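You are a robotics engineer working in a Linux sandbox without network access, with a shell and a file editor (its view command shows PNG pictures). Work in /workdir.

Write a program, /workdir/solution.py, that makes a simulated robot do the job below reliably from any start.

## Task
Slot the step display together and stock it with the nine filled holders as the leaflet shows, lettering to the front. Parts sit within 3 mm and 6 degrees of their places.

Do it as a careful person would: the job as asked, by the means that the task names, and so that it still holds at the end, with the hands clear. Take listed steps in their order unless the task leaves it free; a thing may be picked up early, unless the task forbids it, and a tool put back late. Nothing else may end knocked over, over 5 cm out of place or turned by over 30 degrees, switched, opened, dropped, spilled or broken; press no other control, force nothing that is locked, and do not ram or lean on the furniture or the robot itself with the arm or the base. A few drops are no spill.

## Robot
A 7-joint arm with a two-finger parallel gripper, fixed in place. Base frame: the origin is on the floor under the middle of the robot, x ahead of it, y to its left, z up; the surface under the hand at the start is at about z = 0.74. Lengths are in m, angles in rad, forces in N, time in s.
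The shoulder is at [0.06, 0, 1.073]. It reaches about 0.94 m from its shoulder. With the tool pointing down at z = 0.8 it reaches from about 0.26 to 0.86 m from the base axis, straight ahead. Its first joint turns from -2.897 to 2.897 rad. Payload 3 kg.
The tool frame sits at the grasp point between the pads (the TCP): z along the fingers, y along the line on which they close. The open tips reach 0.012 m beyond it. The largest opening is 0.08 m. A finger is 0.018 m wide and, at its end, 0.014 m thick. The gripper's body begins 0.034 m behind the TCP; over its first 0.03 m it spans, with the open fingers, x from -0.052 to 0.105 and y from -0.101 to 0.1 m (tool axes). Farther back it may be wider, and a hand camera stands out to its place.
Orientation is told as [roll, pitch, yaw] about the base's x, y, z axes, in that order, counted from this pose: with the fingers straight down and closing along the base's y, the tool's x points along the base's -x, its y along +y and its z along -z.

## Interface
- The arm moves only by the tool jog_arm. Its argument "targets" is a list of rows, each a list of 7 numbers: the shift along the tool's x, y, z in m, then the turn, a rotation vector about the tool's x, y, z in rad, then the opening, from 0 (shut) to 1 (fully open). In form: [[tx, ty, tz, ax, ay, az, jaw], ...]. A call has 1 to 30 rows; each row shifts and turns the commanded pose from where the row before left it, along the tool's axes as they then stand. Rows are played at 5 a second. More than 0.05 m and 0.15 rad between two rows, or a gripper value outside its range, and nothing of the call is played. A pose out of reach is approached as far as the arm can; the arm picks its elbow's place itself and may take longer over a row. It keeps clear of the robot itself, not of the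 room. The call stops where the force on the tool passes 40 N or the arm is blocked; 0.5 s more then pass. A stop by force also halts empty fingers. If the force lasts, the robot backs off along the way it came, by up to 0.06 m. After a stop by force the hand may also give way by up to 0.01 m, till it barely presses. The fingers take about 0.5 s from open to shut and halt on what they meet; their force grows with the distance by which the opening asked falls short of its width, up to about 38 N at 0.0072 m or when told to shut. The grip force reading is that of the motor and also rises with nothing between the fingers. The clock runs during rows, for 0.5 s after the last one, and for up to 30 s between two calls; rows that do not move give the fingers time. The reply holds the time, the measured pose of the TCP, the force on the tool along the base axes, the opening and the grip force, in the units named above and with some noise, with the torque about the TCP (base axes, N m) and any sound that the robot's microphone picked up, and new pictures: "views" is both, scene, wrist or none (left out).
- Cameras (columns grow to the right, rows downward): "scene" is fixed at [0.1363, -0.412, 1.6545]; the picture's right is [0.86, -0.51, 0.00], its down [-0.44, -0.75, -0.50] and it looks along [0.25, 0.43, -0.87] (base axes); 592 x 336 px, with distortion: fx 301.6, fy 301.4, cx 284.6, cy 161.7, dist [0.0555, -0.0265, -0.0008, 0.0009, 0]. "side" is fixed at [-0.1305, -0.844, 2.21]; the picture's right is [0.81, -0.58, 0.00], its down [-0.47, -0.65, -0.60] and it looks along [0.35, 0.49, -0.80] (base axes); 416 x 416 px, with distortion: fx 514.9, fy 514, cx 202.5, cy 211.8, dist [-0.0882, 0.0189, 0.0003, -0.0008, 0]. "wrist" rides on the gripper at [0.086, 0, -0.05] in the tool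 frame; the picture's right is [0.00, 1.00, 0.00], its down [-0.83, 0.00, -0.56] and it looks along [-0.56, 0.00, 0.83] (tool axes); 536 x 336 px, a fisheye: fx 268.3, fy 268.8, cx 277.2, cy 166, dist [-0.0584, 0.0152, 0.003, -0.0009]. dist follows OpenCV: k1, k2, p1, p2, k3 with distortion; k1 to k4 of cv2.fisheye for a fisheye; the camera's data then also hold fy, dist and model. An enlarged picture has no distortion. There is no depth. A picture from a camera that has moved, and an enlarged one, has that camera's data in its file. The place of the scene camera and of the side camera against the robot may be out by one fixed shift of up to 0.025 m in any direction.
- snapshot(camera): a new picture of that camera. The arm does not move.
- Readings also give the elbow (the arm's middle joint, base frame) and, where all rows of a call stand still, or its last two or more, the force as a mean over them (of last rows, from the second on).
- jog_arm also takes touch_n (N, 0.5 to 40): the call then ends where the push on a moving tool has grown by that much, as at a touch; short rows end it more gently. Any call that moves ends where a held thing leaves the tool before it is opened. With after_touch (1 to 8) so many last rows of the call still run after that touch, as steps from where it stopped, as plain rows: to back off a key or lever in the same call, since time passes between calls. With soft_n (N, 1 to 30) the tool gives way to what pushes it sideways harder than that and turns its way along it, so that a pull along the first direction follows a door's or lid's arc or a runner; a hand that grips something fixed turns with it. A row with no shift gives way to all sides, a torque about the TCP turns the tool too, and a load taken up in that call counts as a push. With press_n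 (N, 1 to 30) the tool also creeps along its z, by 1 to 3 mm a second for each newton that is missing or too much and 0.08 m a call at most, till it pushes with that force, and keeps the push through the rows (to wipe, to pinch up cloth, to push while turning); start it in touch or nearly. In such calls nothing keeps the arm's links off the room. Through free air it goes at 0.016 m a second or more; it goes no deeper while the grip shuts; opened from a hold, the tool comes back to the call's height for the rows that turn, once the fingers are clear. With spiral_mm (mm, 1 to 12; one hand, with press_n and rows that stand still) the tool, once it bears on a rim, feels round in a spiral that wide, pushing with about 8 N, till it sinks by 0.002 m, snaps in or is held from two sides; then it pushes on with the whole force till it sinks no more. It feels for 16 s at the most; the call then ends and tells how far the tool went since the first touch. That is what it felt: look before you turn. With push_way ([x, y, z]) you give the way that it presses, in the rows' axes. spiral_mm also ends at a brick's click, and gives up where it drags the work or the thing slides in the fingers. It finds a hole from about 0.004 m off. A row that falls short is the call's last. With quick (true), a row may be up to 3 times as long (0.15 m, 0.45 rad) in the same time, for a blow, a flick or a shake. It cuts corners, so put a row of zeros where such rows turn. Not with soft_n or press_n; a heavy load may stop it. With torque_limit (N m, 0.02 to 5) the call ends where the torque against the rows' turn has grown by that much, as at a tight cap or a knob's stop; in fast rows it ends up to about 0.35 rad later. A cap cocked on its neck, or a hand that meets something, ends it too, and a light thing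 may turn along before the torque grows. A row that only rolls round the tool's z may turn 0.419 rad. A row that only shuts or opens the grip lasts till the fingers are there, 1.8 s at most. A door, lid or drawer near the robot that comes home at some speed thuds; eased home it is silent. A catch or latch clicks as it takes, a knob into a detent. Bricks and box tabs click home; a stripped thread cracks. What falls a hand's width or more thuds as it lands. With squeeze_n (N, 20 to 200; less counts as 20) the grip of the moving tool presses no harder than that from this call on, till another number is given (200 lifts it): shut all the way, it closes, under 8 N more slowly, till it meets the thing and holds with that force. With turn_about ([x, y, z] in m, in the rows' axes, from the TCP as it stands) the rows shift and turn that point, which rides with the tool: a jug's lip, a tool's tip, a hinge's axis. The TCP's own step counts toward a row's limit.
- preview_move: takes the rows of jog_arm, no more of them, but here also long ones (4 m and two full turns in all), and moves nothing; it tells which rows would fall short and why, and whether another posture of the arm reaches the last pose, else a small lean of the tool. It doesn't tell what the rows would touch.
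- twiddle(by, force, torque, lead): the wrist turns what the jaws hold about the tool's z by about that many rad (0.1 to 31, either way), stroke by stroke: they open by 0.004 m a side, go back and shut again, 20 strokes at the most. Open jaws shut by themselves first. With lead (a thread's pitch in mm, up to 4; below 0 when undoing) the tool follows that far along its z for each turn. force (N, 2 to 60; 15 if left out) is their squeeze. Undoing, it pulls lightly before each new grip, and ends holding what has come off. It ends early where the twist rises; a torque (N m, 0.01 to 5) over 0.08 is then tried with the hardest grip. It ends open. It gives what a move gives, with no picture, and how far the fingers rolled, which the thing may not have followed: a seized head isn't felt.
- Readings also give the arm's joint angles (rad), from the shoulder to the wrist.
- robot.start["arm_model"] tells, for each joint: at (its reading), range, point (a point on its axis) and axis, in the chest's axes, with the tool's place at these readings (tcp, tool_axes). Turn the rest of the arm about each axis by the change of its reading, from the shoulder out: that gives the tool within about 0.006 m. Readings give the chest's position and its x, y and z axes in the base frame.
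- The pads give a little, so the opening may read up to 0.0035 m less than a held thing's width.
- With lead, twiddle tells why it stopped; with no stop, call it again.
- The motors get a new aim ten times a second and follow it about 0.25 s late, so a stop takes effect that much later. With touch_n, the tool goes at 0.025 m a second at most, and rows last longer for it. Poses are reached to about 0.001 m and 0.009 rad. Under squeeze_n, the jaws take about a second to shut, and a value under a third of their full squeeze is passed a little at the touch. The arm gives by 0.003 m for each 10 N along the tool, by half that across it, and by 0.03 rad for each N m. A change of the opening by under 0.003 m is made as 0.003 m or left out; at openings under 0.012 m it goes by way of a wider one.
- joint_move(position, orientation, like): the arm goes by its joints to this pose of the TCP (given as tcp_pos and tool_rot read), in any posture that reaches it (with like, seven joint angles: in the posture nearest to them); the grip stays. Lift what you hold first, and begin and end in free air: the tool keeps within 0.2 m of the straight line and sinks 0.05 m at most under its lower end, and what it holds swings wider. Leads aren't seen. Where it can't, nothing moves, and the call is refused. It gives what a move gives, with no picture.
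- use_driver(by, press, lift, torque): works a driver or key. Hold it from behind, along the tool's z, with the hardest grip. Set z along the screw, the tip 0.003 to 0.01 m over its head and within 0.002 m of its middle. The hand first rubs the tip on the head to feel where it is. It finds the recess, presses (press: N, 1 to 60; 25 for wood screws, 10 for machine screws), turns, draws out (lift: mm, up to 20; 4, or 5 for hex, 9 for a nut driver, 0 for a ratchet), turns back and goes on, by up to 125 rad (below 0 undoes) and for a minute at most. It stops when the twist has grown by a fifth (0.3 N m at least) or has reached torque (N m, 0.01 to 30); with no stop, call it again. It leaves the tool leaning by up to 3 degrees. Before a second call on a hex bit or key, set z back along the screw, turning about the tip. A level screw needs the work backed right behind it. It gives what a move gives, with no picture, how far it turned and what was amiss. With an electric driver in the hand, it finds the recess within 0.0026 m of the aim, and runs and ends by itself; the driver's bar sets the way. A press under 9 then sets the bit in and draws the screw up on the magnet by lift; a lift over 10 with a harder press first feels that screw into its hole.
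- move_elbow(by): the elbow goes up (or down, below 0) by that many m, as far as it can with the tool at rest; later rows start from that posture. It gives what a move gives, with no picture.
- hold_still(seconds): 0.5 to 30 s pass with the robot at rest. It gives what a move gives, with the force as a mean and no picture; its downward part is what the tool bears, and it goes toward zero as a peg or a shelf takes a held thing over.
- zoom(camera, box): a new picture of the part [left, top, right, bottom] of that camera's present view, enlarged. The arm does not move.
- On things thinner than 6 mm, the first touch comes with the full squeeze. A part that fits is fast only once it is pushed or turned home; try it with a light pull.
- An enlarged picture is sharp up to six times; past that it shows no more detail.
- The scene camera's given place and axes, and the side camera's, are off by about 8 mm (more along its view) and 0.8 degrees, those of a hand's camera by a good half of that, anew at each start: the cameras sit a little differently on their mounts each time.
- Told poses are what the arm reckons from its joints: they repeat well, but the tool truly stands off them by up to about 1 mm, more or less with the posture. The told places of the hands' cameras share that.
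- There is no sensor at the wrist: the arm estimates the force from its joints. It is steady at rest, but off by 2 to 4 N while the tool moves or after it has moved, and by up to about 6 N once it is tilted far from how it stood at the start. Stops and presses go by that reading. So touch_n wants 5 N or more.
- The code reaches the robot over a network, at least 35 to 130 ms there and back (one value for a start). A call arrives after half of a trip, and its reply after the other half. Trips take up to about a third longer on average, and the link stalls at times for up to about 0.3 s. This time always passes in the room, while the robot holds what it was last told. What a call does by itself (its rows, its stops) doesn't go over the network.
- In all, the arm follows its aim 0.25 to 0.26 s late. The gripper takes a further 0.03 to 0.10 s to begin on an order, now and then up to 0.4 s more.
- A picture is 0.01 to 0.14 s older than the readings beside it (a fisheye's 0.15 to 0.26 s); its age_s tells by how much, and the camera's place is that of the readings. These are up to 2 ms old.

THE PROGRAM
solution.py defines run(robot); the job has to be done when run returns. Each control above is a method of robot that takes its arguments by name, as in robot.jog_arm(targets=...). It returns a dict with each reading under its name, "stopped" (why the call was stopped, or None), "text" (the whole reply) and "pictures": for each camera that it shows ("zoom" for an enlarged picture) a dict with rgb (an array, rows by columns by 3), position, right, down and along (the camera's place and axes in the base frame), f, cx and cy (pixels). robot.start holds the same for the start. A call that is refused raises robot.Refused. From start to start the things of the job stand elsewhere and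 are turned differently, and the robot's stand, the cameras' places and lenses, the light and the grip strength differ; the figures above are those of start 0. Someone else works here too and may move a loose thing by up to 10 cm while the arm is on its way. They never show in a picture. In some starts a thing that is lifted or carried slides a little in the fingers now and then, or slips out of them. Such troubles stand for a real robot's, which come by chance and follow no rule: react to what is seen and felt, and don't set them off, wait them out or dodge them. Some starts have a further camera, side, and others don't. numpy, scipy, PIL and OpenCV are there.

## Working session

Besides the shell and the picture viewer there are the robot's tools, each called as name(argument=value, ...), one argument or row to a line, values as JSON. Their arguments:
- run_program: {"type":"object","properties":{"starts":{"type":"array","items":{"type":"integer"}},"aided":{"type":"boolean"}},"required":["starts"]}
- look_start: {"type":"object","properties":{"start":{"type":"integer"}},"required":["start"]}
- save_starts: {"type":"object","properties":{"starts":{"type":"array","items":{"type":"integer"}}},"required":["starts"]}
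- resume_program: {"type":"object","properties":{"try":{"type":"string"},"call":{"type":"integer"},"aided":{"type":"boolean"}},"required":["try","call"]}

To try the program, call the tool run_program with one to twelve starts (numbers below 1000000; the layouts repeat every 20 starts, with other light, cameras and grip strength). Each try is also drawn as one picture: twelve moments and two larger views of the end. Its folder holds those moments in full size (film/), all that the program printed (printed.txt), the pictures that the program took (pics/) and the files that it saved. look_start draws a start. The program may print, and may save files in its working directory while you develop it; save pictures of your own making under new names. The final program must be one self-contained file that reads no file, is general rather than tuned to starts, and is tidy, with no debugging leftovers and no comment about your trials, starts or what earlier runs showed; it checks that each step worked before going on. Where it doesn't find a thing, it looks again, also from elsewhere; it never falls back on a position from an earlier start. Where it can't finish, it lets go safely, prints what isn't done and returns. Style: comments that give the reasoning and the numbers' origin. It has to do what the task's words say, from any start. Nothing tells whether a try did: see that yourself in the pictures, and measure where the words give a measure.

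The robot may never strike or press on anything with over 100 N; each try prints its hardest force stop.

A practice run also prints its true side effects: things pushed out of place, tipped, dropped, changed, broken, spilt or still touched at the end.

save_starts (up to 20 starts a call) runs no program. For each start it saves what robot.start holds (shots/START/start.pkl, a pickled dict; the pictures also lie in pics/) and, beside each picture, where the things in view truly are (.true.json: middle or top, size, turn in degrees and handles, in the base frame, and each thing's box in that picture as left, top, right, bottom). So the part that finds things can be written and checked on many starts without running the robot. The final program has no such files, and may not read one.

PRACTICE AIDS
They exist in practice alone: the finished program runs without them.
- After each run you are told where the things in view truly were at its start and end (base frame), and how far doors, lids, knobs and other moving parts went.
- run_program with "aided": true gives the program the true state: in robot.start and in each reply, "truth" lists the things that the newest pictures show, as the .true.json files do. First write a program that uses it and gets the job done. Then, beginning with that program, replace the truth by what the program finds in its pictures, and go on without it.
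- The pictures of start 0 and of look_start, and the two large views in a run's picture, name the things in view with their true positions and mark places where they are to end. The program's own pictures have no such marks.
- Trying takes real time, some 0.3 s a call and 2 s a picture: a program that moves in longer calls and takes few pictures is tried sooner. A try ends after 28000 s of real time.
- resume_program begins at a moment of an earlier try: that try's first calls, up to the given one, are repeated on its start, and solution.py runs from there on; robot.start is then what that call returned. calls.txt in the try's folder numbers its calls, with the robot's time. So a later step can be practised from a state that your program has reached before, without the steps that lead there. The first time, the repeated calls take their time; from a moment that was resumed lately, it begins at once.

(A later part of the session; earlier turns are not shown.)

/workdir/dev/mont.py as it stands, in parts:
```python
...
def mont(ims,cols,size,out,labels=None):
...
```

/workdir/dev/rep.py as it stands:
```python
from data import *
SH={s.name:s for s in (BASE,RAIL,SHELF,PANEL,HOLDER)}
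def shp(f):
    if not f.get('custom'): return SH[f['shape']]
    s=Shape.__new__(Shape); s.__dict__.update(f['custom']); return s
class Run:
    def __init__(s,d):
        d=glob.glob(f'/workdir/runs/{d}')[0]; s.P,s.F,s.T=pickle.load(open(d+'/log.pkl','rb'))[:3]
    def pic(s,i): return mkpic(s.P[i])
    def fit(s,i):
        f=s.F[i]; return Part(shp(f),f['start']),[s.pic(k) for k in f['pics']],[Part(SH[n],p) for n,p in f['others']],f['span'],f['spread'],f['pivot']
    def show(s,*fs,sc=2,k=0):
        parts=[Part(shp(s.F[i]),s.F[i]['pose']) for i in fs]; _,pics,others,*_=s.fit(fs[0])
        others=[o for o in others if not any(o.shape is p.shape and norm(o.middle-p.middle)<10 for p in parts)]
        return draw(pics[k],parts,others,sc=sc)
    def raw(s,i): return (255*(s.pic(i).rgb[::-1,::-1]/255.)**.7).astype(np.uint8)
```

run_program(
  starts=[1,2,3,4,5,6,7,8,11,16],
  aided=true,
)

```text
start 1: the program ran to its end; ended at 611 s after 419 calls; force stops 0; side effects: none; picture: runs/014_start1/film.png
truly, at the start (base frame, m): stepped side panel middle [0.234, 0.794, 0.797], turned -135.0 degrees; stepped side panel middle [0.266, 0.826, 0.797], turned -135.0 degrees; name board middle [0.253, 0.443, 0.759], turned -45.0 degrees; pocket shelf middle [0.069, 0.638, 0.758], turned -45.0 degrees; filled gift holder middle [0.534, 0.353, 0.804], turned -47.0 degrees; filled gift holder middle [0.405, 0.354, 0.804], turned 123.0 degrees; filled gift holder middle [0.663, 0.366, 0.804], turned -33.0 degrees; notched rail middle [0.279, 0.468, 0.759], turned -45.0 degrees; pocket shelf middle [0.126, 0.694, 0.758], turned -45.0 degrees; filled gift holder middle [0.497, 0.235, 0.804], turned -108.0 degrees; filled gift holder middle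 [0.54, 0.476, 0.804], turned -165.0 degrees; filled gift holder middle [0.474, 0.297, 0.804], turned 35.0 degrees; notched rail middle [0.304, 0.494, 0.759], turned -45.0 degrees; pocket shelf middle [0.182, 0.751, 0.758], turned -45.0 degrees; filled gift holder middle [0.592, 0.295, 0.804], turned -55.0 degrees; filled gift holder middle [0.605, 0.424, 0.804], turned -48.0 degrees
truly, at the end (base frame, m): stepped side panel middle [0.33, 0.652, 0.801], turned -45.0 degrees; stepped side panel middle [0.462, 0.52, 0.801], turned -45.0 degrees; name board middle [0.343, 0.533, 0.775], turned -45.0 degrees; pocket shelf middle [0.357, 0.546, 0.792], turned -45.0 degrees; filled gift holder middle [0.356, 0.546, 0.85], turned -45.0 degrees; filled gift holder middle [0.315, 0.587, 0.85], turned -45.0 degrees; filled gift holder middle [0.398, 0.506, 0.85], turned -45.0 degrees; notched rail middle [0.422, 0.612, 0.831], turned -45.0 degrees; pocket shelf middle [0.396, 0.586, 0.82], turned -45.0 degrees; filled gift holder middle [0.437, 0.545, 0.878], turned -45.0 degrees; filled gift holder middle [0.355, 0.627, 0.878], turned -45.0 degrees; filled gift holder middle [0.396, 0.586, 0.878], turned -46.0 degrees; notched rail middle [0.383, 0.573, 0.803], turned -45.0 degrees; pocket shelf middle [0.436, 0.626, 0.848], turned -45.0 degrees; filled gift holder middle [0.477, 0.584, 0.906], turned -45.0 degrees; filled gift holder middle [0.435, 0.626, 0.906], turned -45.0 degrees

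start 2: the program ran to its end; ended at 599 s after 395 calls; force stops 0; side effects: none; picture: runs/014_start2/film.png
truly, at the start (base frame, m): stepped side panel middle [0.234, 0.653, 0.797], turned -135.0 degrees; stepped side panel middle [0.266, 0.684, 0.797], turned -135.0 degrees; name board middle [0.253, 0.301, 0.759], turned -45.0 degrees; pocket shelf middle [0.069, 0.496, 0.758], turned -45.0 degrees; filled gift holder middle [0.534, 0.212, 0.804], turned -47.0 degrees; filled gift holder middle [0.405, 0.199, 0.804], turned -40.0 degrees; filled gift holder middle [0.663, 0.224, 0.804], turned -33.0 degrees; notched rail middle [0.279, 0.327, 0.759], turned -45.0 degrees; pocket shelf middle [0.126, 0.553, 0.758], turned -45.0 degrees; filled gift holder middle [0.521, 0.083, 0.804], turned -51.0 degrees; filled gift holder middle [0.547, 0.34, 0.804], turned -44.0 degrees; filled gift holder middle [0.463, 0.141, 0.804], turned -37.0 degrees; notched rail middle [0.304, 0.352, 0.759], turned -45.0 degrees; pocket shelf middle [0.182, 0.61, 0.758], turned -45.0 degrees; filled gift holder middle [0.582, 0.156, 0.804], turned -112.0 degrees; filled gift holder middle [0.605, 0.307, 0.804], turned 135.0 degrees
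truly, at the end (base frame, m): stepped side panel middle [0.331, 0.511, 0.801], turned -45.0 degrees; stepped side panel middle [0.463, 0.38, 0.801], turned -45.0 degrees; name board middle [0.344, 0.392, 0.775], turned -45.0 degrees; pocket shelf middle [0.358, 0.406, 0.806], turned -45.0 degrees; filled gift holder middle [0.534, 0.212, 0.804], turned -47.0 degrees; filled gift holder middle [0.405, 0.199, 0.804], turned -40.0 degrees; filled gift holder middle [0.663, 0.224, 0.804], turned -33.0 degrees; notched rail middle [0.423, 0.472, 0.831], turned -45.0 degrees; pocket shelf middle [0.397, 0.446, 0.82], turned -45.0 degrees; filled gift holder middle [0.521, 0.083, 0.804], turned -51.0 degrees; filled gift holder middle [0.547, 0.34, 0.804], turned -44.0 degrees; filled gift holder middle [0.463, 0.141, 0.804], turned -37.0 degrees; notched rail middle [0.384, 0.432, 0.803], turned -45.0 degrees; pocket shelf middle [0.437, 0.485, 0.848], turned -45.0 degrees; filled gift holder middle [0.582, 0.156, 0.804], turned -112.0 degrees; filled gift holder middle [0.605, 0.307, 0.804], turned 135.0 degrees
Stopped: the front shelf doesn't go in

start 3: the program ran to its end; ended at 544 s after 380 calls; force stops 0; side effects: none; picture: runs/014_start3/film.png
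truly, at the start (base frame, m): stepped side panel middle [0.627, 0.296, 0.797], turned -180.0 degrees; stepped side panel middle [0.672, 0.296, 0.797], turned -180.0 degrees; name board middle [0.392, 0.034, 0.759], turned -90.0 degrees; pocket shelf middle [0.4, 0.302, 0.758], turned -90.0 degrees; filled gift holder middle [0.527, -0.228, 0.804], turned -92.0 degrees; filled gift holder middle [0.427, -0.146, 0.804], turned -85.0 degrees; filled gift holder middle [0.627, -0.31, 0.804], turned -78.0 degrees; notched rail middle [0.428, 0.034, 0.759], turned -90.0 degrees; pocket shelf middle [0.48, 0.302, 0.758], turned -90.0 degrees; filled gift holder middle [0.444, -0.311, 0.804], turned 140.0 degrees; filled gift holder middle [0.62, -0.14, 0.804], turned 78.0 degrees; filled gift holder middle [0.442, -0.211, 0.804], turned -91.0 degrees; notched rail middle [0.464, 0.034, 0.759], turned -90.0 degrees; pocket shelf middle [0.56, 0.302, 0.758], turned -90.0 degrees; filled gift holder middle [0.527, -0.31, 0.804], turned -100.0 degrees; filled gift holder middle [0.627, -0.228, 0.804], turned -93.0 degrees
truly, at the end (base frame, m): stepped side panel middle [0.594, 0.128, 0.801], turned -90.0 degrees; stepped side panel middle [0.594, -0.058, 0.801], turned -90.0 degrees; name board middle [0.519, 0.035, 0.775], turned -90.0 degrees; pocket shelf middle [0.539, 0.035, 0.792], turned -90.0 degrees; filled gift holder middle [0.527, -0.228, 0.804], turned -92.0 degrees; filled gift holder middle [0.427, -0.146, 0.804], turned -85.0 degrees; filled gift holder middle [0.627, -0.31, 0.804], turned -78.0 degrees; notched rail middle [0.631, 0.034, 0.831], turned -90.0 degrees; pocket shelf middle [0.595, 0.035, 0.82], turned -90.0 degrees; filled gift holder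 middle [0.444, -0.311, 0.804], turned 140.0 degrees; filled gift holder middle [0.62, -0.14, 0.804], turned 78.0 degrees; filled gift holder middle [0.442, -0.211, 0.804], turned -91.0 degrees; notched rail middle [0.576, 0.035, 0.803], turned -90.0 degrees; pocket shelf middle [0.651, 0.035, 0.848], turned -90.0 degrees; filled gift holder middle [0.651, -0.023, 0.906], turned -90.0 degrees; filled gift holder middle [0.651, 0.035, 0.906], turned -90.0 degrees
Stopped: no part for the blue holder (middle right) can be taken

start 4: the program ran to its end; ended at 559 s after 423 calls; force stops 0; side effects: none; picture: runs/014_start4/film.png
truly, at the start (base frame, m): stepped side panel middle [0.269, 0.759, 0.797], turned -135.0 degrees; stepped side panel middle [0.301, 0.791, 0.797], turned -135.0 degrees; name board middle [0.288, 0.407, 0.759], turned -45.0 degrees; pocket shelf middle [0.105, 0.602, 0.758], turned -45.0 degrees; filled gift holder middle [0.569, 0.318, 0.804], turned -47.0 degrees; filled gift holder middle [0.441, 0.305, 0.804], turned -40.0 degrees; filled gift holder middle [0.698, 0.33, 0.804], turned -33.0 degrees; notched rail middle [0.314, 0.433, 0.759], turned -45.0 degrees; pocket shelf middle [0.161, 0.659, 0.758], turned -45.0 degrees; filled gift holder middle [0.561, 0.207, 0.804], turned 34.0 degrees; filled gift holder middle [0.582, 0.446, 0.804], turned -44.0 degrees; filled gift holder middle [0.499, 0.247, 0.804], turned -37.0 degrees; notched rail middle [0.339, 0.458, 0.759], turned -45.0 degrees; pocket shelf middle [0.218, 0.716, 0.758], turned -45.0 degrees; filled gift holder middle [0.627, 0.26, 0.804], turned -55.0 degrees; filled gift holder middle [0.64, 0.388, 0.804], turned -48.0 degrees
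truly, at the end (base frame, m): stepped side panel middle [0.363, 0.615, 0.801], turned -45.0 degrees; stepped side panel middle [0.495, 0.484, 0.801], turned -45.0 degrees; name board middle [0.376, 0.496, 0.775], turned -45.0 degrees; pocket shelf middle [0.39, 0.51, 0.792], turned -45.0 degrees; filled gift holder middle [0.569, 0.318, 0.804], turned -47.0 degrees; filled gift holder middle [0.441, 0.305, 0.804], turned -40.0 degrees; filled gift holder middle [0.698, 0.33, 0.804], turned -33.0 degrees; notched rail middle [0.455, 0.576, 0.831], turned -45.0 degrees; pocket shelf middle [0.429, 0.549, 0.82], turned -45.0 degrees; filled gift holder middle [0.561, 0.207, 0.804], turned 34.0 degrees; filled gift holder middle [0.387, 0.591, 0.885], turned -44.0 degrees; filled gift holder middle [0.499, 0.247, 0.804], turned -37.0 degrees; notched rail middle [0.416, 0.536, 0.803], turned -45.0 degrees; pocket shelf middle [0.469, 0.589, 0.848], turned -45.0 degrees; filled gift holder middle [0.51, 0.549, 0.906], turned -45.0 degrees; filled gift holder middle [0.469, 0.589, 0.906], turned -45.0 degrees
Stopped: the blue holder (middle left) doesn't go in

start 5: the program ran to its end; ended at 293 s after 157 calls; force stops 0; side effects: none; picture: runs/014_start5/film.png
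truly, at the start (base frame, m): stepped side panel middle [0.305, 0.723, 0.797], turned -135.0 degrees; stepped side panel middle [0.337, 0.755, 0.797], turned -135.0 degrees; name board middle [0.324, 0.372, 0.759], turned -45.0 degrees; pocket shelf middle [0.14, 0.567, 0.758], turned -45.0 degrees; filled gift holder middle [0.605, 0.282, 0.804], turned -47.0 degrees; filled gift holder middle [0.476, 0.27, 0.804], turned -40.0 degrees; filled gift holder middle [0.733, 0.295, 0.804], turned -33.0 degrees; notched rail middle [0.349, 0.397, 0.759], turned -45.0 degrees; pocket shelf middle [0.197, 0.624, 0.758], turned -45.0 degrees; filled gift holder middle [0.592, 0.154, 0.804], turned -51.0 degrees; filled gift holder middle [0.617, 0.411, 0.804], turned -44.0 degrees; filled gift holder middle [0.534, 0.212, 0.804], turned -37.0 degrees; notched rail middle [0.375, 0.423, 0.759], turned -45.0 degrees; pocket shelf middle [0.253, 0.68, 0.758], turned -45.0 degrees; filled gift holder middle [0.68, 0.216, 0.804], turned 66.0 degrees; filled gift holder middle [0.675, 0.353, 0.804], turned -48.0 degrees
truly, at the end (base frame, m): stepped side panel middle [0.401, 0.58, 0.801], turned -45.0 degrees; stepped side panel middle [0.532, 0.449, 0.801], turned -45.0 degrees; name board middle [0.324, 0.372, 0.759], turned -45.0 degrees; pocket shelf middle [0.14, 0.567, 0.758], turned -45.0 degrees; filled gift holder middle [0.605, 0.282, 0.804], turned -47.0 degrees; filled gift holder middle [0.476, 0.27, 0.804], turned -40.0 degrees; filled gift holder middle [0.733, 0.295, 0.804], turned -33.0 degrees; notched rail middle [0.349, 0.397, 0.759], turned -45.0 degrees; pocket shelf middle [0.197, 0.624, 0.758], turned -45.0 degrees; filled gift holder middle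 [0.592, 0.154, 0.804], turned -51.0 degrees; filled gift holder middle [0.617, 0.411, 0.804], turned -44.0 degrees; filled gift holder middle [0.534, 0.212, 0.804], turned -37.0 degrees; notched rail middle [0.375, 0.423, 0.759], turned -45.0 degrees; pocket shelf middle [0.253, 0.68, 0.758], turned -45.0 degrees; filled gift holder middle [0.68, 0.216, 0.804], turned 66.0 degrees; filled gift holder middle [0.675, 0.353, 0.804], turned -48.0 degrees
Stopped: no part for the front rail can be taken

start 6: the program ran to its end; ended at 510 s after 363 calls; force stops 0; side effects: none; picture: runs/014_start6/film.png
truly, at the start (base frame, m): stepped side panel middle [0.163, 0.653, 0.797], turned -135.0 degrees; stepped side panel middle [0.195, 0.684, 0.797], turned -135.0 degrees; name board middle [0.182, 0.301, 0.759], turned -45.0 degrees; pocket shelf middle [-0.001, 0.496, 0.758], turned -45.0 degrees; filled gift holder middle [0.463, 0.212, 0.804], turned -47.0 degrees; filled gift holder middle [0.315, 0.198, 0.804], turned 137.0 degrees; filled gift holder middle [0.592, 0.224, 0.804], turned -33.0 degrees; notched rail middle [0.208, 0.327, 0.759], turned -45.0 degrees; pocket shelf middle [0.055, 0.553, 0.758], turned -45.0 degrees; filled gift holder middle [0.433, 0.093, 0.804], turned -134.0 degrees; filled gift holder middle [0.476, 0.34, 0.804], turned -44.0 degrees; filled gift holder middle [0.378, 0.126, 0.804], turned -172.0 degrees; notched rail middle [0.233, 0.352, 0.759], turned -45.0 degrees; pocket shelf middle [0.112, 0.61, 0.758], turned -45.0 degrees; filled gift holder middle [0.521, 0.154, 0.804], turned -55.0 degrees; filled gift holder middle [0.534, 0.282, 0.804], turned -48.0 degrees
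truly, at the end (base frame, m): stepped side panel middle [0.258, 0.51, 0.801], turned -45.0 degrees; stepped side panel middle [0.39, 0.379, 0.801], turned -45.0 degrees; name board middle [0.272, 0.391, 0.775], turned -45.0 degrees; pocket shelf middle [0.285, 0.405, 0.792], turned -45.0 degrees; filled gift holder middle [0.463, 0.212, 0.804], turned -47.0 degrees; filled gift holder middle [0.315, 0.198, 0.804], turned 137.0 degrees; filled gift holder middle [0.592, 0.224, 0.804], turned -33.0 degrees; notched rail middle [0.351, 0.47, 0.831], turned -45.0 degrees; pocket shelf middle [0.324, 0.444, 0.82], turned -45.0 degrees; filled gift holder middle [0.433, 0.093, 0.804], turned -134.0 degrees; filled gift holder middle [0.28, 0.485, 0.884], turned -45.0 degrees; filled gift holder middle [0.378, 0.126, 0.804], turned -173.0 degrees; notched rail middle [0.311, 0.431, 0.803], turned -45.0 degrees; pocket shelf middle [0.364, 0.484, 0.848], turned -45.0 degrees; filled gift holder middle [0.405, 0.444, 0.906], turned -45.0 degrees; filled gift holder middle [0.364, 0.484, 0.906], turned -44.0 degrees
Stopped: the blue holder (middle left) doesn't go in

start 7: the program ran to its end; ended at 465 s after 269 calls; force stops 1, the hardest at 45 N; side effects: none; picture: runs/014_start7/film.png
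truly, at the start (base frame, m): stepped side panel middle [0.163, 0.723, 0.797], turned -135.0 degrees; stepped side panel middle [0.195, 0.755, 0.797], turned -135.0 degrees; name board middle [0.182, 0.372, 0.759], turned -45.0 degrees; pocket shelf middle [-0.001, 0.567, 0.758], turned -45.0 degrees; filled gift holder middle [0.477, 0.295, 0.804], turned 38.0 degrees; filled gift holder middle [0.335, 0.27, 0.804], turned -40.0 degrees; filled gift holder middle [0.609, 0.295, 0.804], turned -77.0 degrees; notched rail middle [0.208, 0.397, 0.759], turned -45.0 degrees; pocket shelf middle [0.055, 0.624, 0.758], turned -45.0 degrees; filled gift holder middle [0.435, 0.143, 0.804], turned 157.0 degrees; filled gift holder middle [0.476, 0.411, 0.804], turned -44.0 degrees; filled gift holder middle [0.393, 0.212, 0.804], turned -37.0 degrees; notched rail middle [0.233, 0.423, 0.759], turned -45.0 degrees; pocket shelf middle [0.112, 0.68, 0.758], turned -45.0 degrees; filled gift holder middle [0.521, 0.224, 0.804], turned -55.0 degrees; filled gift holder middle [0.534, 0.353, 0.804], turned -48.0 degrees
truly, at the end (base frame, m): stepped side panel middle [0.26, 0.581, 0.801], turned -45.0 degrees; stepped side panel middle [0.392, 0.449, 0.801], turned -45.0 degrees; name board middle [0.273, 0.463, 0.775], turned -45.0 degrees; pocket shelf middle [0.286, 0.475, 0.792], turned -45.0 degrees; filled gift holder middle [0.477, 0.295, 0.804], turned 38.0 degrees; filled gift holder middle [0.335, 0.27, 0.804], turned -40.0 degrees; filled gift holder middle [0.609, 0.295, 0.804], turned -77.0 degrees; notched rail middle [0.352, 0.541, 0.831], turned -45.0 degrees; pocket shelf middle [0.326, 0.515, 0.82], turned -45.0 degrees; filled gift holder middle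 [0.435, 0.143, 0.804], turned 157.0 degrees; filled gift holder middle [0.476, 0.411, 0.804], turned -44.0 degrees; filled gift holder middle [0.393, 0.212, 0.804], turned -37.0 degrees; notched rail middle [0.312, 0.502, 0.803], turned -45.0 degrees; pocket shelf middle [0.366, 0.555, 0.848], turned -45.0 degrees; filled gift holder middle [0.521, 0.224, 0.804], turned -55.0 degrees; filled gift holder middle [0.534, 0.353, 0.804], turned -48.0 degrees
Stopped: no part for the front shelf can be taken

start 8: the program ran to its end; ended at 579 s after 400 calls; force stops 0; side effects: none; picture: runs/014_start8/film.png
truly, at the start (base frame, m): stepped side panel middle [0.269, 0.688, 0.797], turned -135.0 degrees; stepped side panel middle [0.301, 0.72, 0.797], turned -135.0 degrees; name board middle [0.289, 0.337, 0.759], turned -45.0 degrees; pocket shelf middle [0.105, 0.532, 0.758], turned -45.0 degrees; filled gift holder middle [0.569, 0.247, 0.804], turned -47.0 degrees; filled gift holder middle [0.455, 0.245, 0.804], turned 24.0 degrees; filled gift holder middle [0.698, 0.26, 0.804], turned -33.0 degrees; notched rail middle [0.314, 0.362, 0.759], turned -45.0 degrees; pocket shelf middle [0.161, 0.588, 0.758], turned -45.0 degrees; filled gift holder middle [0.557, 0.118, 0.804], turned -51.0 degrees; filled gift holder middle [0.582, 0.376, 0.804], turned -44.0 degrees; filled gift holder middle [0.499, 0.176, 0.804], turned -37.0 degrees; notched rail middle [0.339, 0.387, 0.759], turned -45.0 degrees; pocket shelf middle [0.218, 0.645, 0.758], turned -45.0 degrees; filled gift holder middle [0.638, 0.205, 0.804], turned -140.0 degrees; filled gift holder middle [0.64, 0.318, 0.804], turned -48.0 degrees
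truly, at the end (base frame, m): stepped side panel middle [0.366, 0.546, 0.801], turned -45.0 degrees; stepped side panel middle [0.497, 0.414, 0.801], turned -45.0 degrees; name board middle [0.378, 0.427, 0.775], turned -45.0 degrees; pocket shelf middle [0.392, 0.441, 0.792], turned -45.0 degrees; filled gift holder middle [0.391, 0.441, 0.85], turned -45.0 degrees; filled gift holder middle [0.35, 0.482, 0.85], turned -45.0 degrees; filled gift holder middle [0.432, 0.4, 0.85], turned -45.0 degrees; notched rail middle [0.457, 0.506, 0.831], turned -45.0 degrees; pocket shelf middle [0.431, 0.48, 0.82], turned -45.0 degrees; filled gift holder middle [0.472, 0.44, 0.878], turned -45.0 degrees; filled gift holder middle [0.39, 0.521, 0.878], turned -45.0 degrees; filled gift holder middle [0.43, 0.48, 0.878], turned -45.0 degrees; notched rail middle [0.418, 0.466, 0.803], turned -45.0 degrees; pocket shelf middle [0.471, 0.52, 0.848], turned -45.0 degrees; filled gift holder middle [0.512, 0.479, 0.906], turned -45.0 degrees; filled gift holder middle [0.471, 0.52, 0.906], turned -45.0 degrees

start 11: the program ran to its end; ended at 592 s after 420 calls; force stops 0; side effects: none; picture: runs/014_start11/film.png
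truly, at the start (base frame, m): stepped side panel middle [0.34, 0.688, 0.797], turned -135.0 degrees; stepped side panel middle [0.372, 0.72, 0.797], turned -135.0 degrees; name board middle [0.359, 0.337, 0.759], turned -45.0 degrees; pocket shelf middle [0.175, 0.532, 0.758], turned -45.0 degrees; filled gift holder middle [0.64, 0.247, 0.804], turned -47.0 degrees; filled gift holder middle [0.511, 0.234, 0.804], turned -40.0 degrees; filled gift holder middle [0.769, 0.26, 0.804], turned -33.0 degrees; notched rail middle [0.385, 0.362, 0.759], turned -45.0 degrees; pocket shelf middle [0.232, 0.588, 0.758], turned -45.0 degrees; filled gift holder middle [0.627, 0.118, 0.804], turned -51.0 degrees; filled gift holder middle [0.653, 0.376, 0.804], turned -44.0 degrees; filled gift holder middle [0.576, 0.182, 0.804], turned 17.0 degrees; notched rail middle [0.41, 0.387, 0.759], turned -45.0 degrees; pocket shelf middle [0.289, 0.645, 0.758], turned -45.0 degrees; filled gift holder middle [0.698, 0.189, 0.804], turned -55.0 degrees; filled gift holder middle [0.718, 0.328, 0.804], turned -27.0 degrees
truly, at the end (base frame, m): stepped side panel middle [0.437, 0.546, 0.801], turned -45.0 degrees; stepped side panel middle [0.568, 0.415, 0.801], turned -45.0 degrees; name board middle [0.449, 0.427, 0.775], turned -45.0 degrees; pocket shelf middle [0.462, 0.441, 0.792], turned -45.0 degrees; filled gift holder middle [0.462, 0.441, 0.85], turned -45.0 degrees; filled gift holder middle [0.422, 0.482, 0.85], turned -45.0 degrees; filled gift holder middle [0.503, 0.4, 0.85], turned -45.0 degrees; notched rail middle [0.529, 0.506, 0.831], turned -45.0 degrees; pocket shelf middle [0.502, 0.481, 0.82], turned -45.0 degrees; filled gift holder middle [0.543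, 0.439, 0.878], turned -45.0 degrees; filled gift holder middle [0.462, 0.521, 0.878], turned -45.0 degrees; filled gift holder middle [0.502, 0.481, 0.878], turned -46.0 degrees; notched rail middle [0.489, 0.467, 0.803], turned -45.0 degrees; pocket shelf middle [0.542, 0.52, 0.848], turned -45.0 degrees; filled gift holder middle [0.542, 0.521, 0.906], turned -46.0 degrees; filled gift holder middle [0.501, 0.562, 0.906], turned -45.0 degrees

start 16: the program ran to its end; ended at 320 s after 181 calls; force stops 0; side effects: none; picture: runs/014_start16/film.png
truly, at the start (base frame, m): stepped side panel middle [0.677, 0.396, 0.797], turned 180.0 degrees; stepped side panel middle [0.722, 0.396, 0.797], turned 180.0 degrees; name board middle [0.442, 0.134, 0.759], turned -90.0 degrees; pocket shelf middle [0.45, 0.402, 0.758], turned -90.0 degrees; filled gift holder middle [0.577, -0.128, 0.804], turned -92.0 degrees; filled gift holder middle [0.48, -0.028, 0.804], turned 38.0 degrees; filled gift holder middle [0.677, -0.21, 0.804], turned -78.0 degrees; notched rail middle [0.478, 0.134, 0.759], turned -90.0 degrees; pocket shelf middle [0.53, 0.402, 0.758], turned -90.0 degrees; filled gift holder middle [0.494, -0.201, 0.804], turned -176.0 degrees; filled gift holder middle [0.677, -0.046, 0.804], turned -89.0 degrees; filled gift holder middle [0.477, -0.128, 0.804], turned -82.0 degrees; notched rail middle [0.514, 0.134, 0.759], turned -90.0 degrees; pocket shelf middle [0.61, 0.402, 0.758], turned -90.0 degrees; filled gift holder middle [0.577, -0.21, 0.804], turned -100.0 degrees; filled gift holder middle [0.677, -0.128, 0.804], turned -93.0 degrees
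truly, at the end (base frame, m): stepped side panel middle [0.644, 0.227, 0.801], turned -90.0 degrees; stepped side panel middle [0.645, 0.041, 0.801], turned -90.0 degrees; name board middle [0.569, 0.134, 0.775], turned -90.0 degrees; pocket shelf middle [0.45, 0.402, 0.758], turned -90.0 degrees; filled gift holder middle [0.577, -0.128, 0.804], turned -92.0 degrees; filled gift holder middle [0.48, -0.028, 0.804], turned 38.0 degrees; filled gift holder middle [0.677, -0.21, 0.804], turned -78.0 degrees; notched rail middle [0.478, 0.134, 0.759], turned -90.0 degrees; pocket shelf middle [0.53, 0.402, 0.758], turned -90.0 degrees; filled gift holder middle [0.494, -0.201, 0.804], turned -176.0 degrees; filled gift holder middle [0.677, -0.046, 0.804], turned -89.0 degrees; filled gift holder middle [0.477, -0.128, 0.804], turned -82.0 degrees; notched rail middle [0.514, 0.134, 0.759], turned -90.0 degrees; pocket shelf middle [0.61, 0.402, 0.758], turned -90.0 degrees; filled gift holder middle [0.577, -0.21, 0.804], turned -100.0 degrees; filled gift holder middle [0.677, -0.128, 0.804], turned -93.0 degrees
Stopped: no part for the middle rail can be taken
```

```bash
cd /workdir; cat > dev/lg <<'E'
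#!/bin/bash
# lg RUN pattern n
grep -v " align\| found\|unsettled" /workdir/runs/$1/log.txt | sed -n "/$2/,\$p" | cut -c1-${4:-150} | head -${3:-20}
E
chmod +x dev/lg; for s in 2 7; do echo "--- $s"; dev/lg 014_start$s "front shelf" 17; done; echo --- 5; dev/lg 014_start5 "front rail" 8; echo --- 16; dev/lg 014_start16 "middle rail" 8
```

```text
--- 2
c268 p62 f199 == front shelf 431.10
c271 p63 f200  pick 0.81 [-0.66 0.03 1.10 0.40 1.75 -1.20]
c273 p63 f200  down False [0.43 0.36 0.14 0.23 -1.68 -2.46] [-1.90 0.20 -0.20]
c274 p63 f200  shut 62.10 39.00 [-2.10 0.80 -0.50]
c275 p63 f200  lift None 62.10 [0.30 -0.30 -3.40]
c279 p64 f201   grip first 0.52
c279 p64 f210   grip 0.70 [4.92 -0.44 4.28 -0.99 -476.61 2.99] 62.10
c279 p64 f211   seat 0.79 [0.39 0.42 0.17 0.14 0.17 0.15]
c279 p64 f211   SLID
c282 p65 f212   grip 0.72 [0.08 -0.09 0.15 0.01 -4.50 0.20] 61.80
c282 p65 f213   seat 0.54 [0.47 0.19 0.00 -0.13 -0.04 2.53]
c285 p65 f213  insert [0 0] True True [0.07 0.11 7.93 -2.96 -1.82 0.03] [-3.30 1.20 -0.60] [0.05 -0.29 -0.01]
c289 p66 f214   grip 0.75 [-0.00 0.01 -0.02 0.04 1.98 0.38] 61.80
c289 p66 f215   seat 0.58 [0.46 -0.07 0.05 -0.14 0.01 1.90]
c292 p66 f215  insert [0 0.30] True True [-0.11 0.31 4.61 2.57 -10.07 0.19] [-2.70 -1.90 0.20] [0.32 -0.18 -0.12]
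c296 p67 f216   grip 0.73 [0.01 0.03 -0.02 -0.17 -1.00 0.26] 61.80
c296 p67 f217   seat 0.58 [0.49 -0.03 0.06 -0.13 -0.02 2.15]
--- 7
c192 p41 f112 == front shelf 299.10
c195 p42 f113  pick 0.80 [-0.59 -0.33 0.54 -0.24 1.26 1.02]
c197 p42 f113  down False [0.26 0.06 -0.07 3.34 3.40 -1.20] [1.10 2.20 -1.00]
c198 p42 f113  shut 61.90 35.80 [0.40 2.40 0.20]
c199 p42 f113  lift None 61.90 [1.30 1.40 -0.90]
c203 p43 f114   grip first 0.39
c203 p43 f123   grip 0.67 [4.96 -0.18 4.34 -2.49 -446.55 1.22] 61.90
c203 p43 f124   seat 0.75 [0.47 0.34 0.01 0.26 -0.11 -0.43]
c203 p43 f124   SLID
c206 p44 f125   grip first 0.40
c206 p44 f134   grip 0.79 [3.44 -0.15 4.21 5.08 -410.38 3.65] 61.90
c206 p44 f135   seat 0.57 [0.24 0.05 0.00 -0.13 -0.11 2.72]
c206 p44 f135   SLID
c207 p44 f135 !! jog_arm stopped in row 10: the force on the tool passed its limit at 45 N (the readings are from after the stop); the commanded pose 
c207 p44 f135 travel stop stopped in row 10: the force on the tool passed its limit at 45 N (the readings are from after the stop); the commanded pose
c207 p44 f135 FAILED
c229 p51 f190 FAILED
--- 5
--- 16
```

```bash
cd /workdir && echo --- 3; dev/lg 014_start3 "blue holder" 7; for s in 4 6; do echo "--- $s"; dev/lg 014_start$s "blue holder (middle left" 14; done; grep -H "SLID\|grip first\|!!\|travel stop" runs/014_start*/log.txt | cut -c10-170 | head -30
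```

```text
--- 3
c290 p57 f108 == blue holder (middle left) 405.60
c294 p58 f109  pick 0.76 [-0.05 -1.04 -0.08 -1.25 -1.96 9.36]
c296 p58 f109  down True [-0.15 -0.03 13.58 7.01 -9.07 -2.17] [1.60 0.50 1.20]
c296 p58 f109 FAILED
c318 p65 f121 == blue holder (middle left) 445.60
c321 p66 f122  pick 0.75 [0.00 -1.07 -0.18 0.23 -4.22 3.01]
c323 p66 f122  down True [-0.29 0.05 14.57 1.39 -2.02 0.18] [1.00 0.30 0.20]
--- 4
c285 p57 f108 == blue holder (middle left) 396.80
c288 p58 f109  pick 0.70 [-0.24 0.03 0.24 4.93 4.64 22.16]
c290 p58 f109  down False [0.22 -0.25 0.39 -4.42 -3.42 -0.15] [-1.40 1.30 1.00]
c291 p58 f109  shut 1.00 20.90 [-1.50 1.40 1.00]
c292 p58 f109  lift None 1.00 [-0.30 0.90 -1.40]
c295 p59 f110   grip 0.68 [2.31 -0.61 -2.29 1.45 -8.98 3.71] 1.00
c295 p59 f111   seat 0.79 [0.25 0.26 -0.04 0.07 -0.05 0.95]
c301 p59 f111  insert [0 0] True False [0.65 0.21 2.67 4.06 0.20 -2.52] [0.10 0.00 6.00] [0.21 0.19 0.26]
c305 p60 f112   grip 0.75 [0.47 -0.03 -0.61 2.74 -3.01 3.51] 1.00
c305 p60 f113   seat 0.81 [-0.00 0.33 -0.05 0.13 -0.06 0.69]
c315 p60 f113  insert [0 0] True True [0.87 -0.62 6.88 6.68 -11.77 3.06] [-0.70 1.20 0.00] [-0.02 0.01 0.20]
c319 p61 f114   grip 0.76 [0.20 0.01 -0.80 1.51 -63.30 0.32] 1.00
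c319 p61 f115   seat 0.81 [-0.64 0.71 -0.05 0.15 -0.11 0.43]
c328 p61 f115  insert [0.00 0.70] True True [0.61 0.78 6.50 7.38 -5.03 -2.88] [-0.70 0.20 2.50] [0.26 0.17 0.16]
--- 6
c268 p58 f110 == blue holder (middle left) 392.00
c272 p59 f111  pick 0.74 [-0.14 0.27 -0.26 2.74 -4.24 2.56]
c274 p59 f111  down False [-0.35 -0.29 0.05 5.01 -3.38 -1.08] [0.60 -0.70 1.80]
c275 p59 f111  shut 0.90 37.90 [0.50 -0.70 1.90]
c276 p59 f111  lift None 0.90 [0.70 -1.10 -1.60]
c279 p60 f112   grip 0.71 [3.09 -0.35 -3.80 -1.34 -12.00 5.11] 0.90
c279 p60 f113   seat 0.82 [-0.01 0.04 -0.07 0.09 -0.07 0.45]
c279 p60 f113   SLID
c282 p61 f114   grip 0.73 [0.07 0.01 -0.10 0.11 0.40 1.05] 0.90
c282 p61 f115   seat 0.81 [-0.19 0.10 -0.03 0.18 -0.09 0.16]
c287 p61 f115  insert [0 0] True True [0.73 -0.12 4.01 -5.87 2.18 -6.13] [0.60 -0.70 2.30] [0.12 0.02 0.07]
c291 p62 f116   grip 0.72 [0.02 -0.00 0.07 -1.19 -2.88 0.76] 0.90
c291 p62 f117   seat 0.78 [-0.36 0.61 -0.05 0.26 -0.11 -0.36]
c303 p62 f117  insert [0.00 0.70] True True [1.66 1.68 7.15 9.33 -3.72 1.18] [-0.90 -1.70 0.90] [0.22 0.00 -0.16]
start11/log.txt:c200 p42 f93   grip first 0.53
start11/log.txt:c200 p42 f103   SLID
start11/log.txt:c223 p47 f110   SLID
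start2/log.txt:c279 p64 f201   grip first 0.52
start2/log.txt:c279 p64 f211   SLID
start6/log.txt:c279 p60 f113   SLID
start7/log.txt:c203 p43 f114   grip first 0.39
start7/log.txt:c203 p43 f124   SLID
start7/log.txt:c206 p44 f125   grip first 0.40
start7/log.txt:c206 p44 f135   SLID
start7/log.txt:c207 p44 f135 !! jog_arm stopped in row 10: the force on the tool passed its limit at 45 N (the readings are from after the stop); the commanded p
start7/log.txt:c207 p44 f135 travel stop stopped in row 10: the force on the tool passed its limit at 45 N (the readings are from after the stop); the commanded 
```

```bash
cd /workdir && grep "found rail" runs/014_start5/log.txt | head -4; grep "found rail" runs/014_start16/log.txt | head -4; grep -B3 SLID runs/014_start11/log.txt | grep "grip 0"; grep "==" runs/014_start11/log.txt | sed -n 6,9p; grep -h "  grip 0" runs/014_start*/log.txt | awk '{gsub(/[][]/,""); if ($6^2+$8^2>2.5 || $10^2>900) print}' | wc -l;  for s in 1 2 3 4 5 6 7 8 11 16; do awk -v s=$s '/==/{n=$5" "$6" "$7" "$8;k=0} /  grip 0/{gsub(/[][]/,""); k++; if (k==1&&($6^2+$8^2>2 || $10^2>600)) print s,n,$0}' runs/014_start$s/log.txt; done | cut -c1-140
cat > /tmp/t3.py <<'E'
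from rep import *
r=Run('014_start6'); a=r.show(112,113); r2=Run('014_start3'); b=r2.show(109); c=r2.raw(59)
r4=Run('014_start2'); d=r4.show(212,213)
mont([a,b,c,d],2,1500,'/tmp/m.png')
E
dev/py /tmp/t3.py
```

```text
c41 p13 f32   found rail plain 0.61 0.51 [-166.54 -1.21 14.45 0.00 -0.00 -0.00]
c41 p13 f33   found rail plain 0.60 0.53 [-130.64 -1.21 14.79 0.00 -0.00 -0.00]
c41 p13 f34   found rail green 0.53 0.54 [-202.57 -1.11 14.60 0.00 -0.00 -0.00]
c41 p13 f35   found rail plain 0.53 0.42 [-130.65 -44.51 14.50 0.00 -0.00 0.00]
c41 p13 f31   found rail plain 0.63 0.49 [-165.71 1.71 14.52 0.00 -0.01 0.00]
c41 p13 f32   found rail plain 0.62 0.48 [-129.76 1.71 15.09 0.00 -0.01 0.00]
c41 p13 f33   found rail green 0.52 0.57 [-201.72 1.78 14.30 0.00 -0.00 0.00]
c41 p13 f34   found rail plain 0.49 0.43 [-132.87 1.35 15.31 -0.00 -0.00 0.01]
c200 p42 f102   grip 0.72 [5.59 -0.33 4.33 4.30 -503.25 1.50] 62.10
c223 p47 f109   grip 0.81 [1.09 -0.45 0.53 -16.47 -103.90 4.46] 62.10
c169 p36 f86 == back shelf 254.90
c189 p40 f91 == middle shelf 281.50
c213 p45 f107 == front shelf 315.50
c236 p50 f114 == yellow holder (back right) 345.60
13
2 middle rail 302.40  c181 p48 f181   grip 0.73 0.31 -0.28 -1.41 -1.45 10.34 3.26 3.50
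2 front shelf 431.10  c279 p64 f210   grip 0.70 4.92 -0.44 4.28 -0.99 -476.61 2.99 62.10
4 blue holder (middle left) c295 p59 f110   grip 0.68 2.31 -0.61 -2.29 1.45 -8.98 3.71 1.00
6 blue holder (middle left) c279 p60 f112   grip 0.71 3.09 -0.35 -3.80 -1.34 -12.00 5.11 0.90
7 front shelf 299.10  c203 p43 f123   grip 0.67 4.96 -0.18 4.34 -2.49 -446.55 1.22 61.90
11 middle shelf 281.50  c200 p42 f102   grip 0.72 5.59 -0.33 4.33 4.30 -503.25 1.50 62.10
11 front shelf 315.50  c223 p47 f109   grip 0.81 1.09 -0.45 0.53 -16.47 -103.90 4.46 62.10
```

View /tmp/m.png

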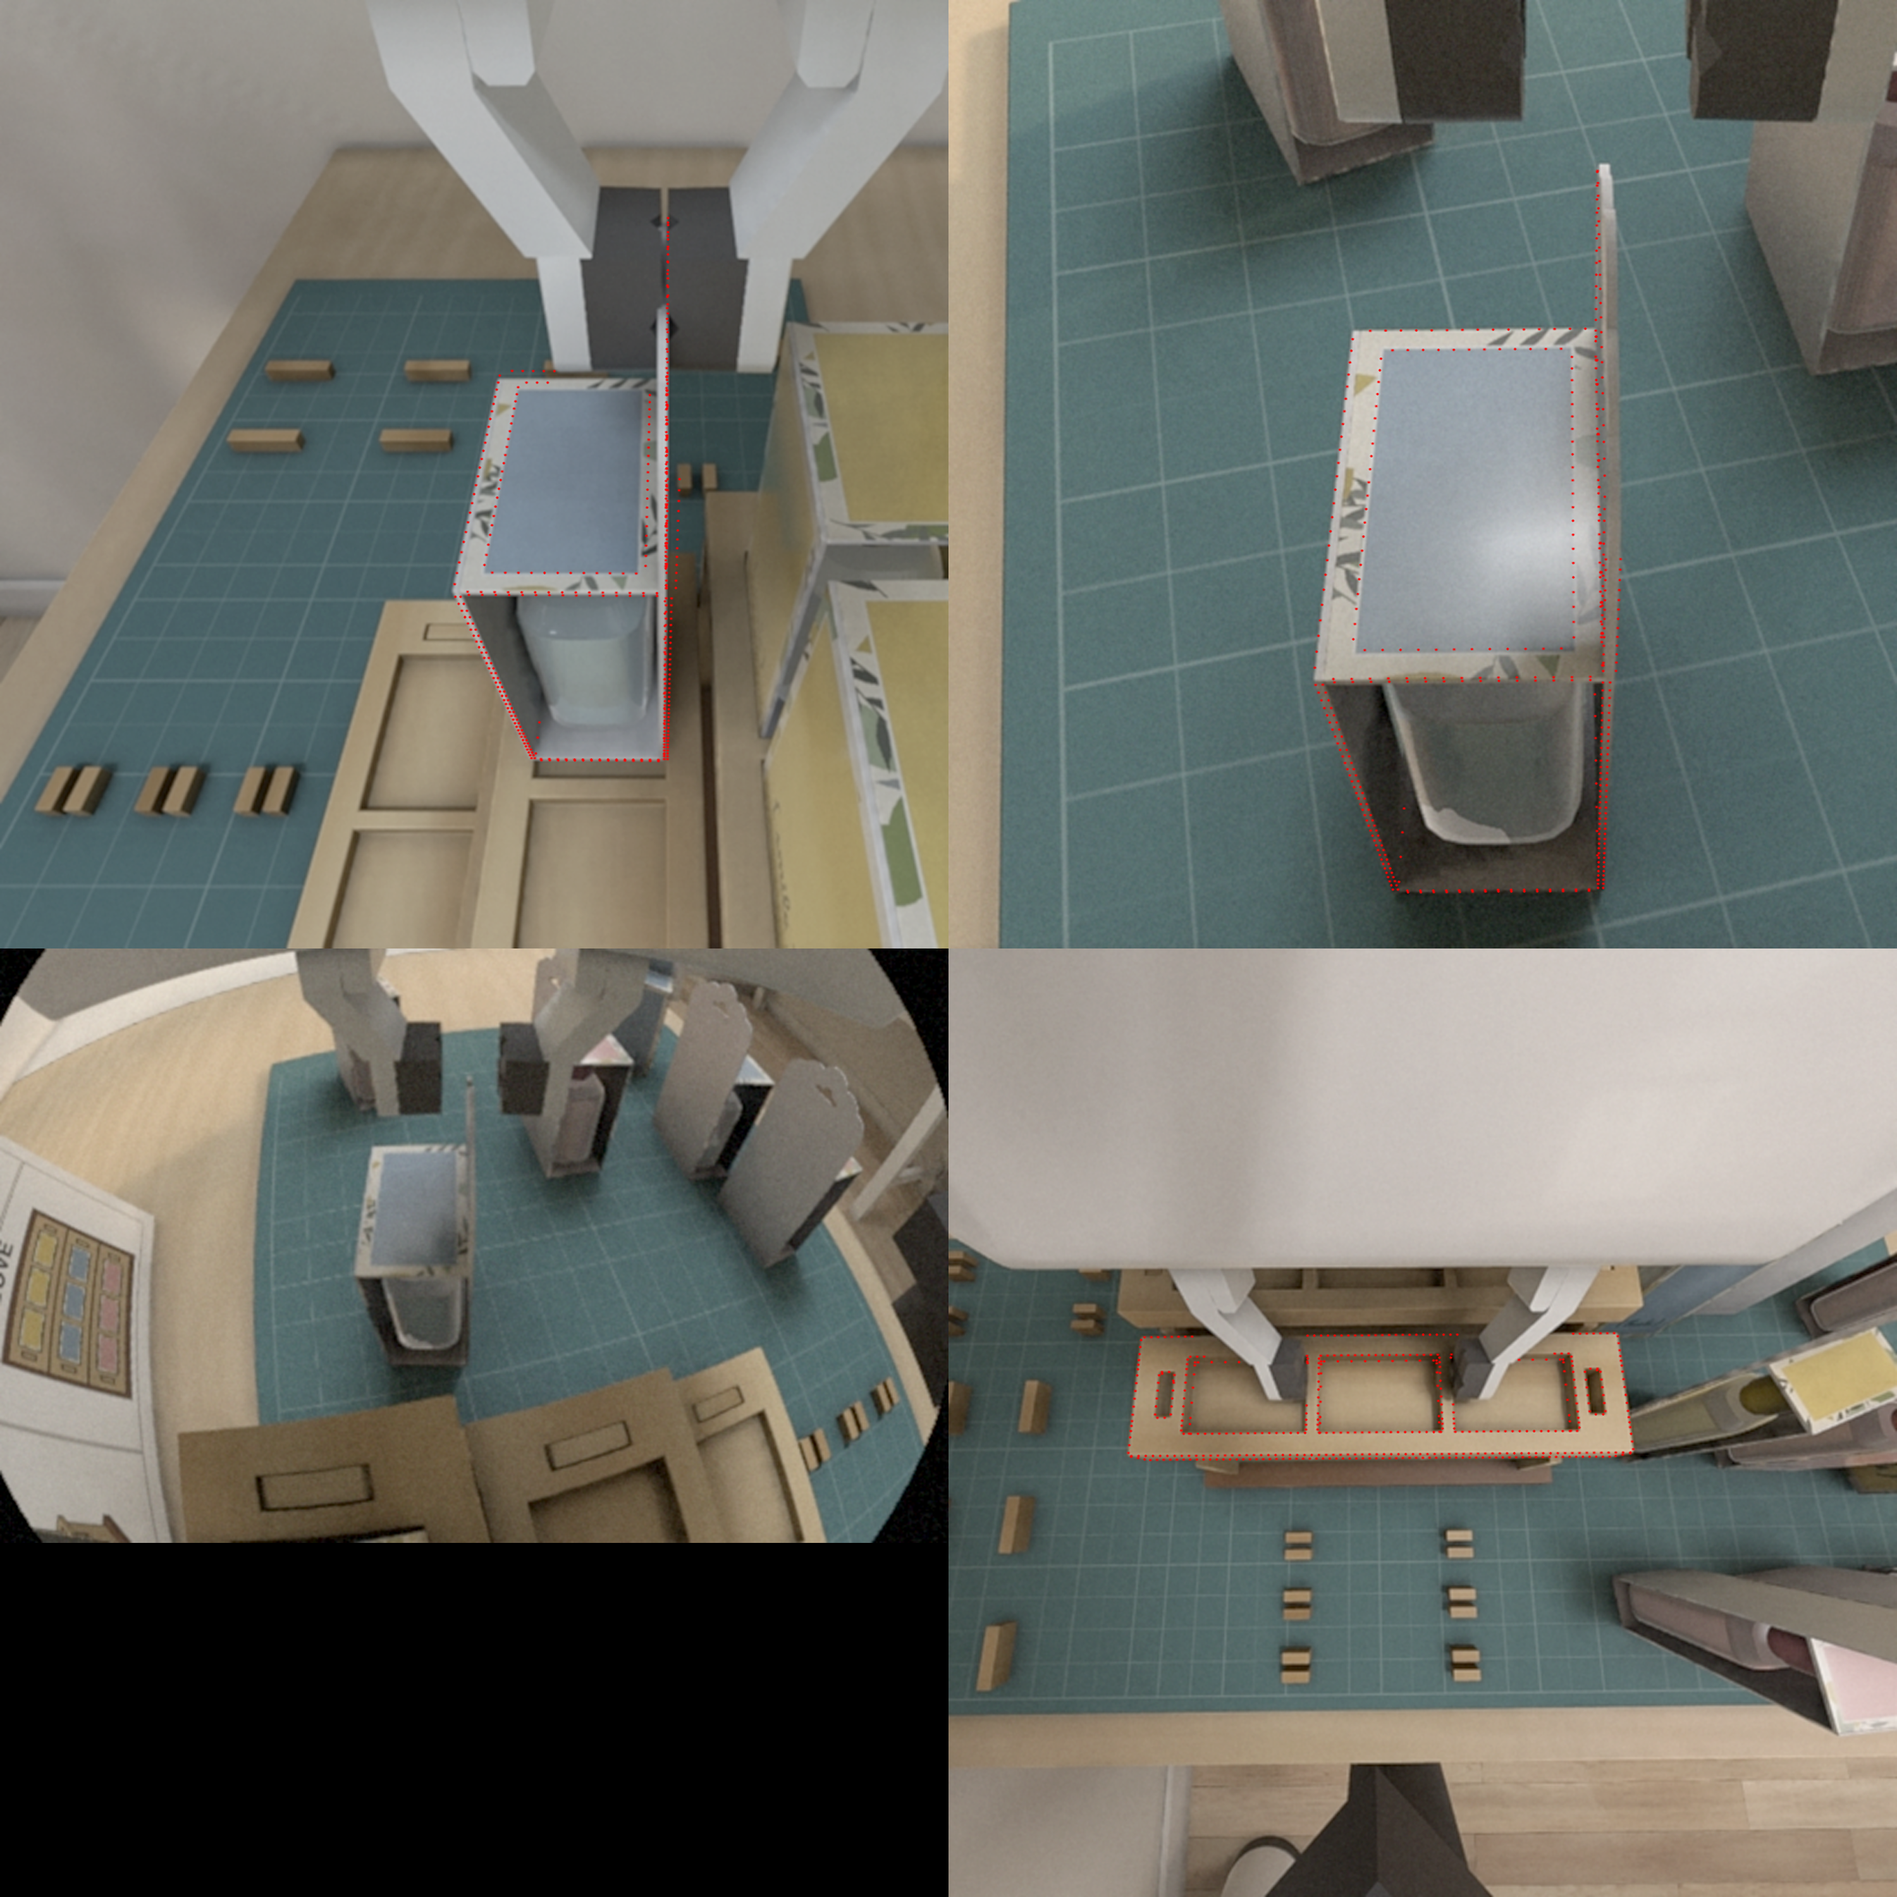

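```bash
cd /workdir && cat > /tmp/t4.py <<'E'
from rep import *
import re
for d in ['013_start3']+[f'014_start{s}' for s in (1,2,3,4,6,7,8,11)]:
    r=Run(d); L=open(f'/workdir/runs/{d}/log.txt').read().split('\n'); out=[]
    for i,l in enumerate(L):
        if '==' in l and 'shelf' in l:
            try:
                p=next(x for x in L[i:] if ' pick ' in x); dn=next(x for x in L[i:] if ' down ' in x); g=next(x for x in L[i:] if ' grip 0' in x); sh=next(x for x in L[i:] if ' shut ' in x)
            except StopIteration: continue
            v=lambda x:[float(a) for a in re.search(r'\[(.*?)\]',x)[1].split()]
            z=r.F[int(p.split()[2][1:])]['pose'][2,3]
            out.append('top %.1f tcp %.1f F %s dz %.1f piv %4d'%(z,z+8.3+v(dn)[2],sh.split()[5][:2],v(g)[2],v(g)[4]))
    print(d,' | '.join(out))
E
dev/py /tmp/t4.py
```

```text
013_start3 top 762.1 tcp 770.2 F 35 dz 0.2 piv   -1 | top 762.2 tcp 770.4 F 35 dz 5.1 piv -130 | top 762.1 tcp 770.4 F 35 dz -0.1 piv    0
014_start1 top 762.3 tcp 771.4 F 36 dz -0.1 piv    3 | top 762.2 tcp 771.0 F 36 dz -0.1 piv    4 | top 762.3 tcp 770.7 F 37 dz 0.1 piv    5
014_start2 top 763.0 tcp 771.7 F 39 dz 0.0 piv   -1 | top 763.0 tcp 771.2 F 38 dz -0.1 piv    1 | top 763.1 tcp 771.6 F 39 dz 4.3 piv -476
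014_start3 top 762.2 tcp 770.2 F 34 dz 0.0 piv    0 | top 762.1 tcp 770.8 F 35 dz 0.1 piv    0 | top 762.1 tcp 770.0 F 34 dz -0.2 piv    2
014_start4 top 762.3 tcp 770.6 F 21 dz 0.3 piv   -3 | top 762.1 tcp 770.1 F 21 dz 0.2 piv    0 | top 762.2 tcp 770.2 F 20 dz -0.1 piv    1
014_start6 top 762.5 tcp 770.6 F 38 dz 0.1 piv    0 | top 762.4 tcp 771.0 F 38 dz 0.2 piv    5 | top 762.3 tcp 770.4 F 38 dz -0.1 piv    7
014_start7 top 762.2 tcp 770.9 F 35 dz 0.1 piv    2 | top 762.0 tcp 770.3 F 35 dz 0.2 piv    5 | top 762.2 tcp 770.5 F 35 dz 4.3 piv -446
014_start8 top 761.9 tcp 770.8 F 26 dz -0.0 piv    6 | top 762.0 tcp 769.9 F 26 dz 0.2 piv    9 | top 762.1 tcp 770.2 F 25 dz -0.1 piv    6
014_start11 top 762.7 tcp 771.6 F 33 dz -0.0 piv   -2 | top 762.8 tcp 771.4 F 34 dz 4.3 piv -503 | top 762.7 tcp 771.5 F 34 dz 0.5 piv -103
```

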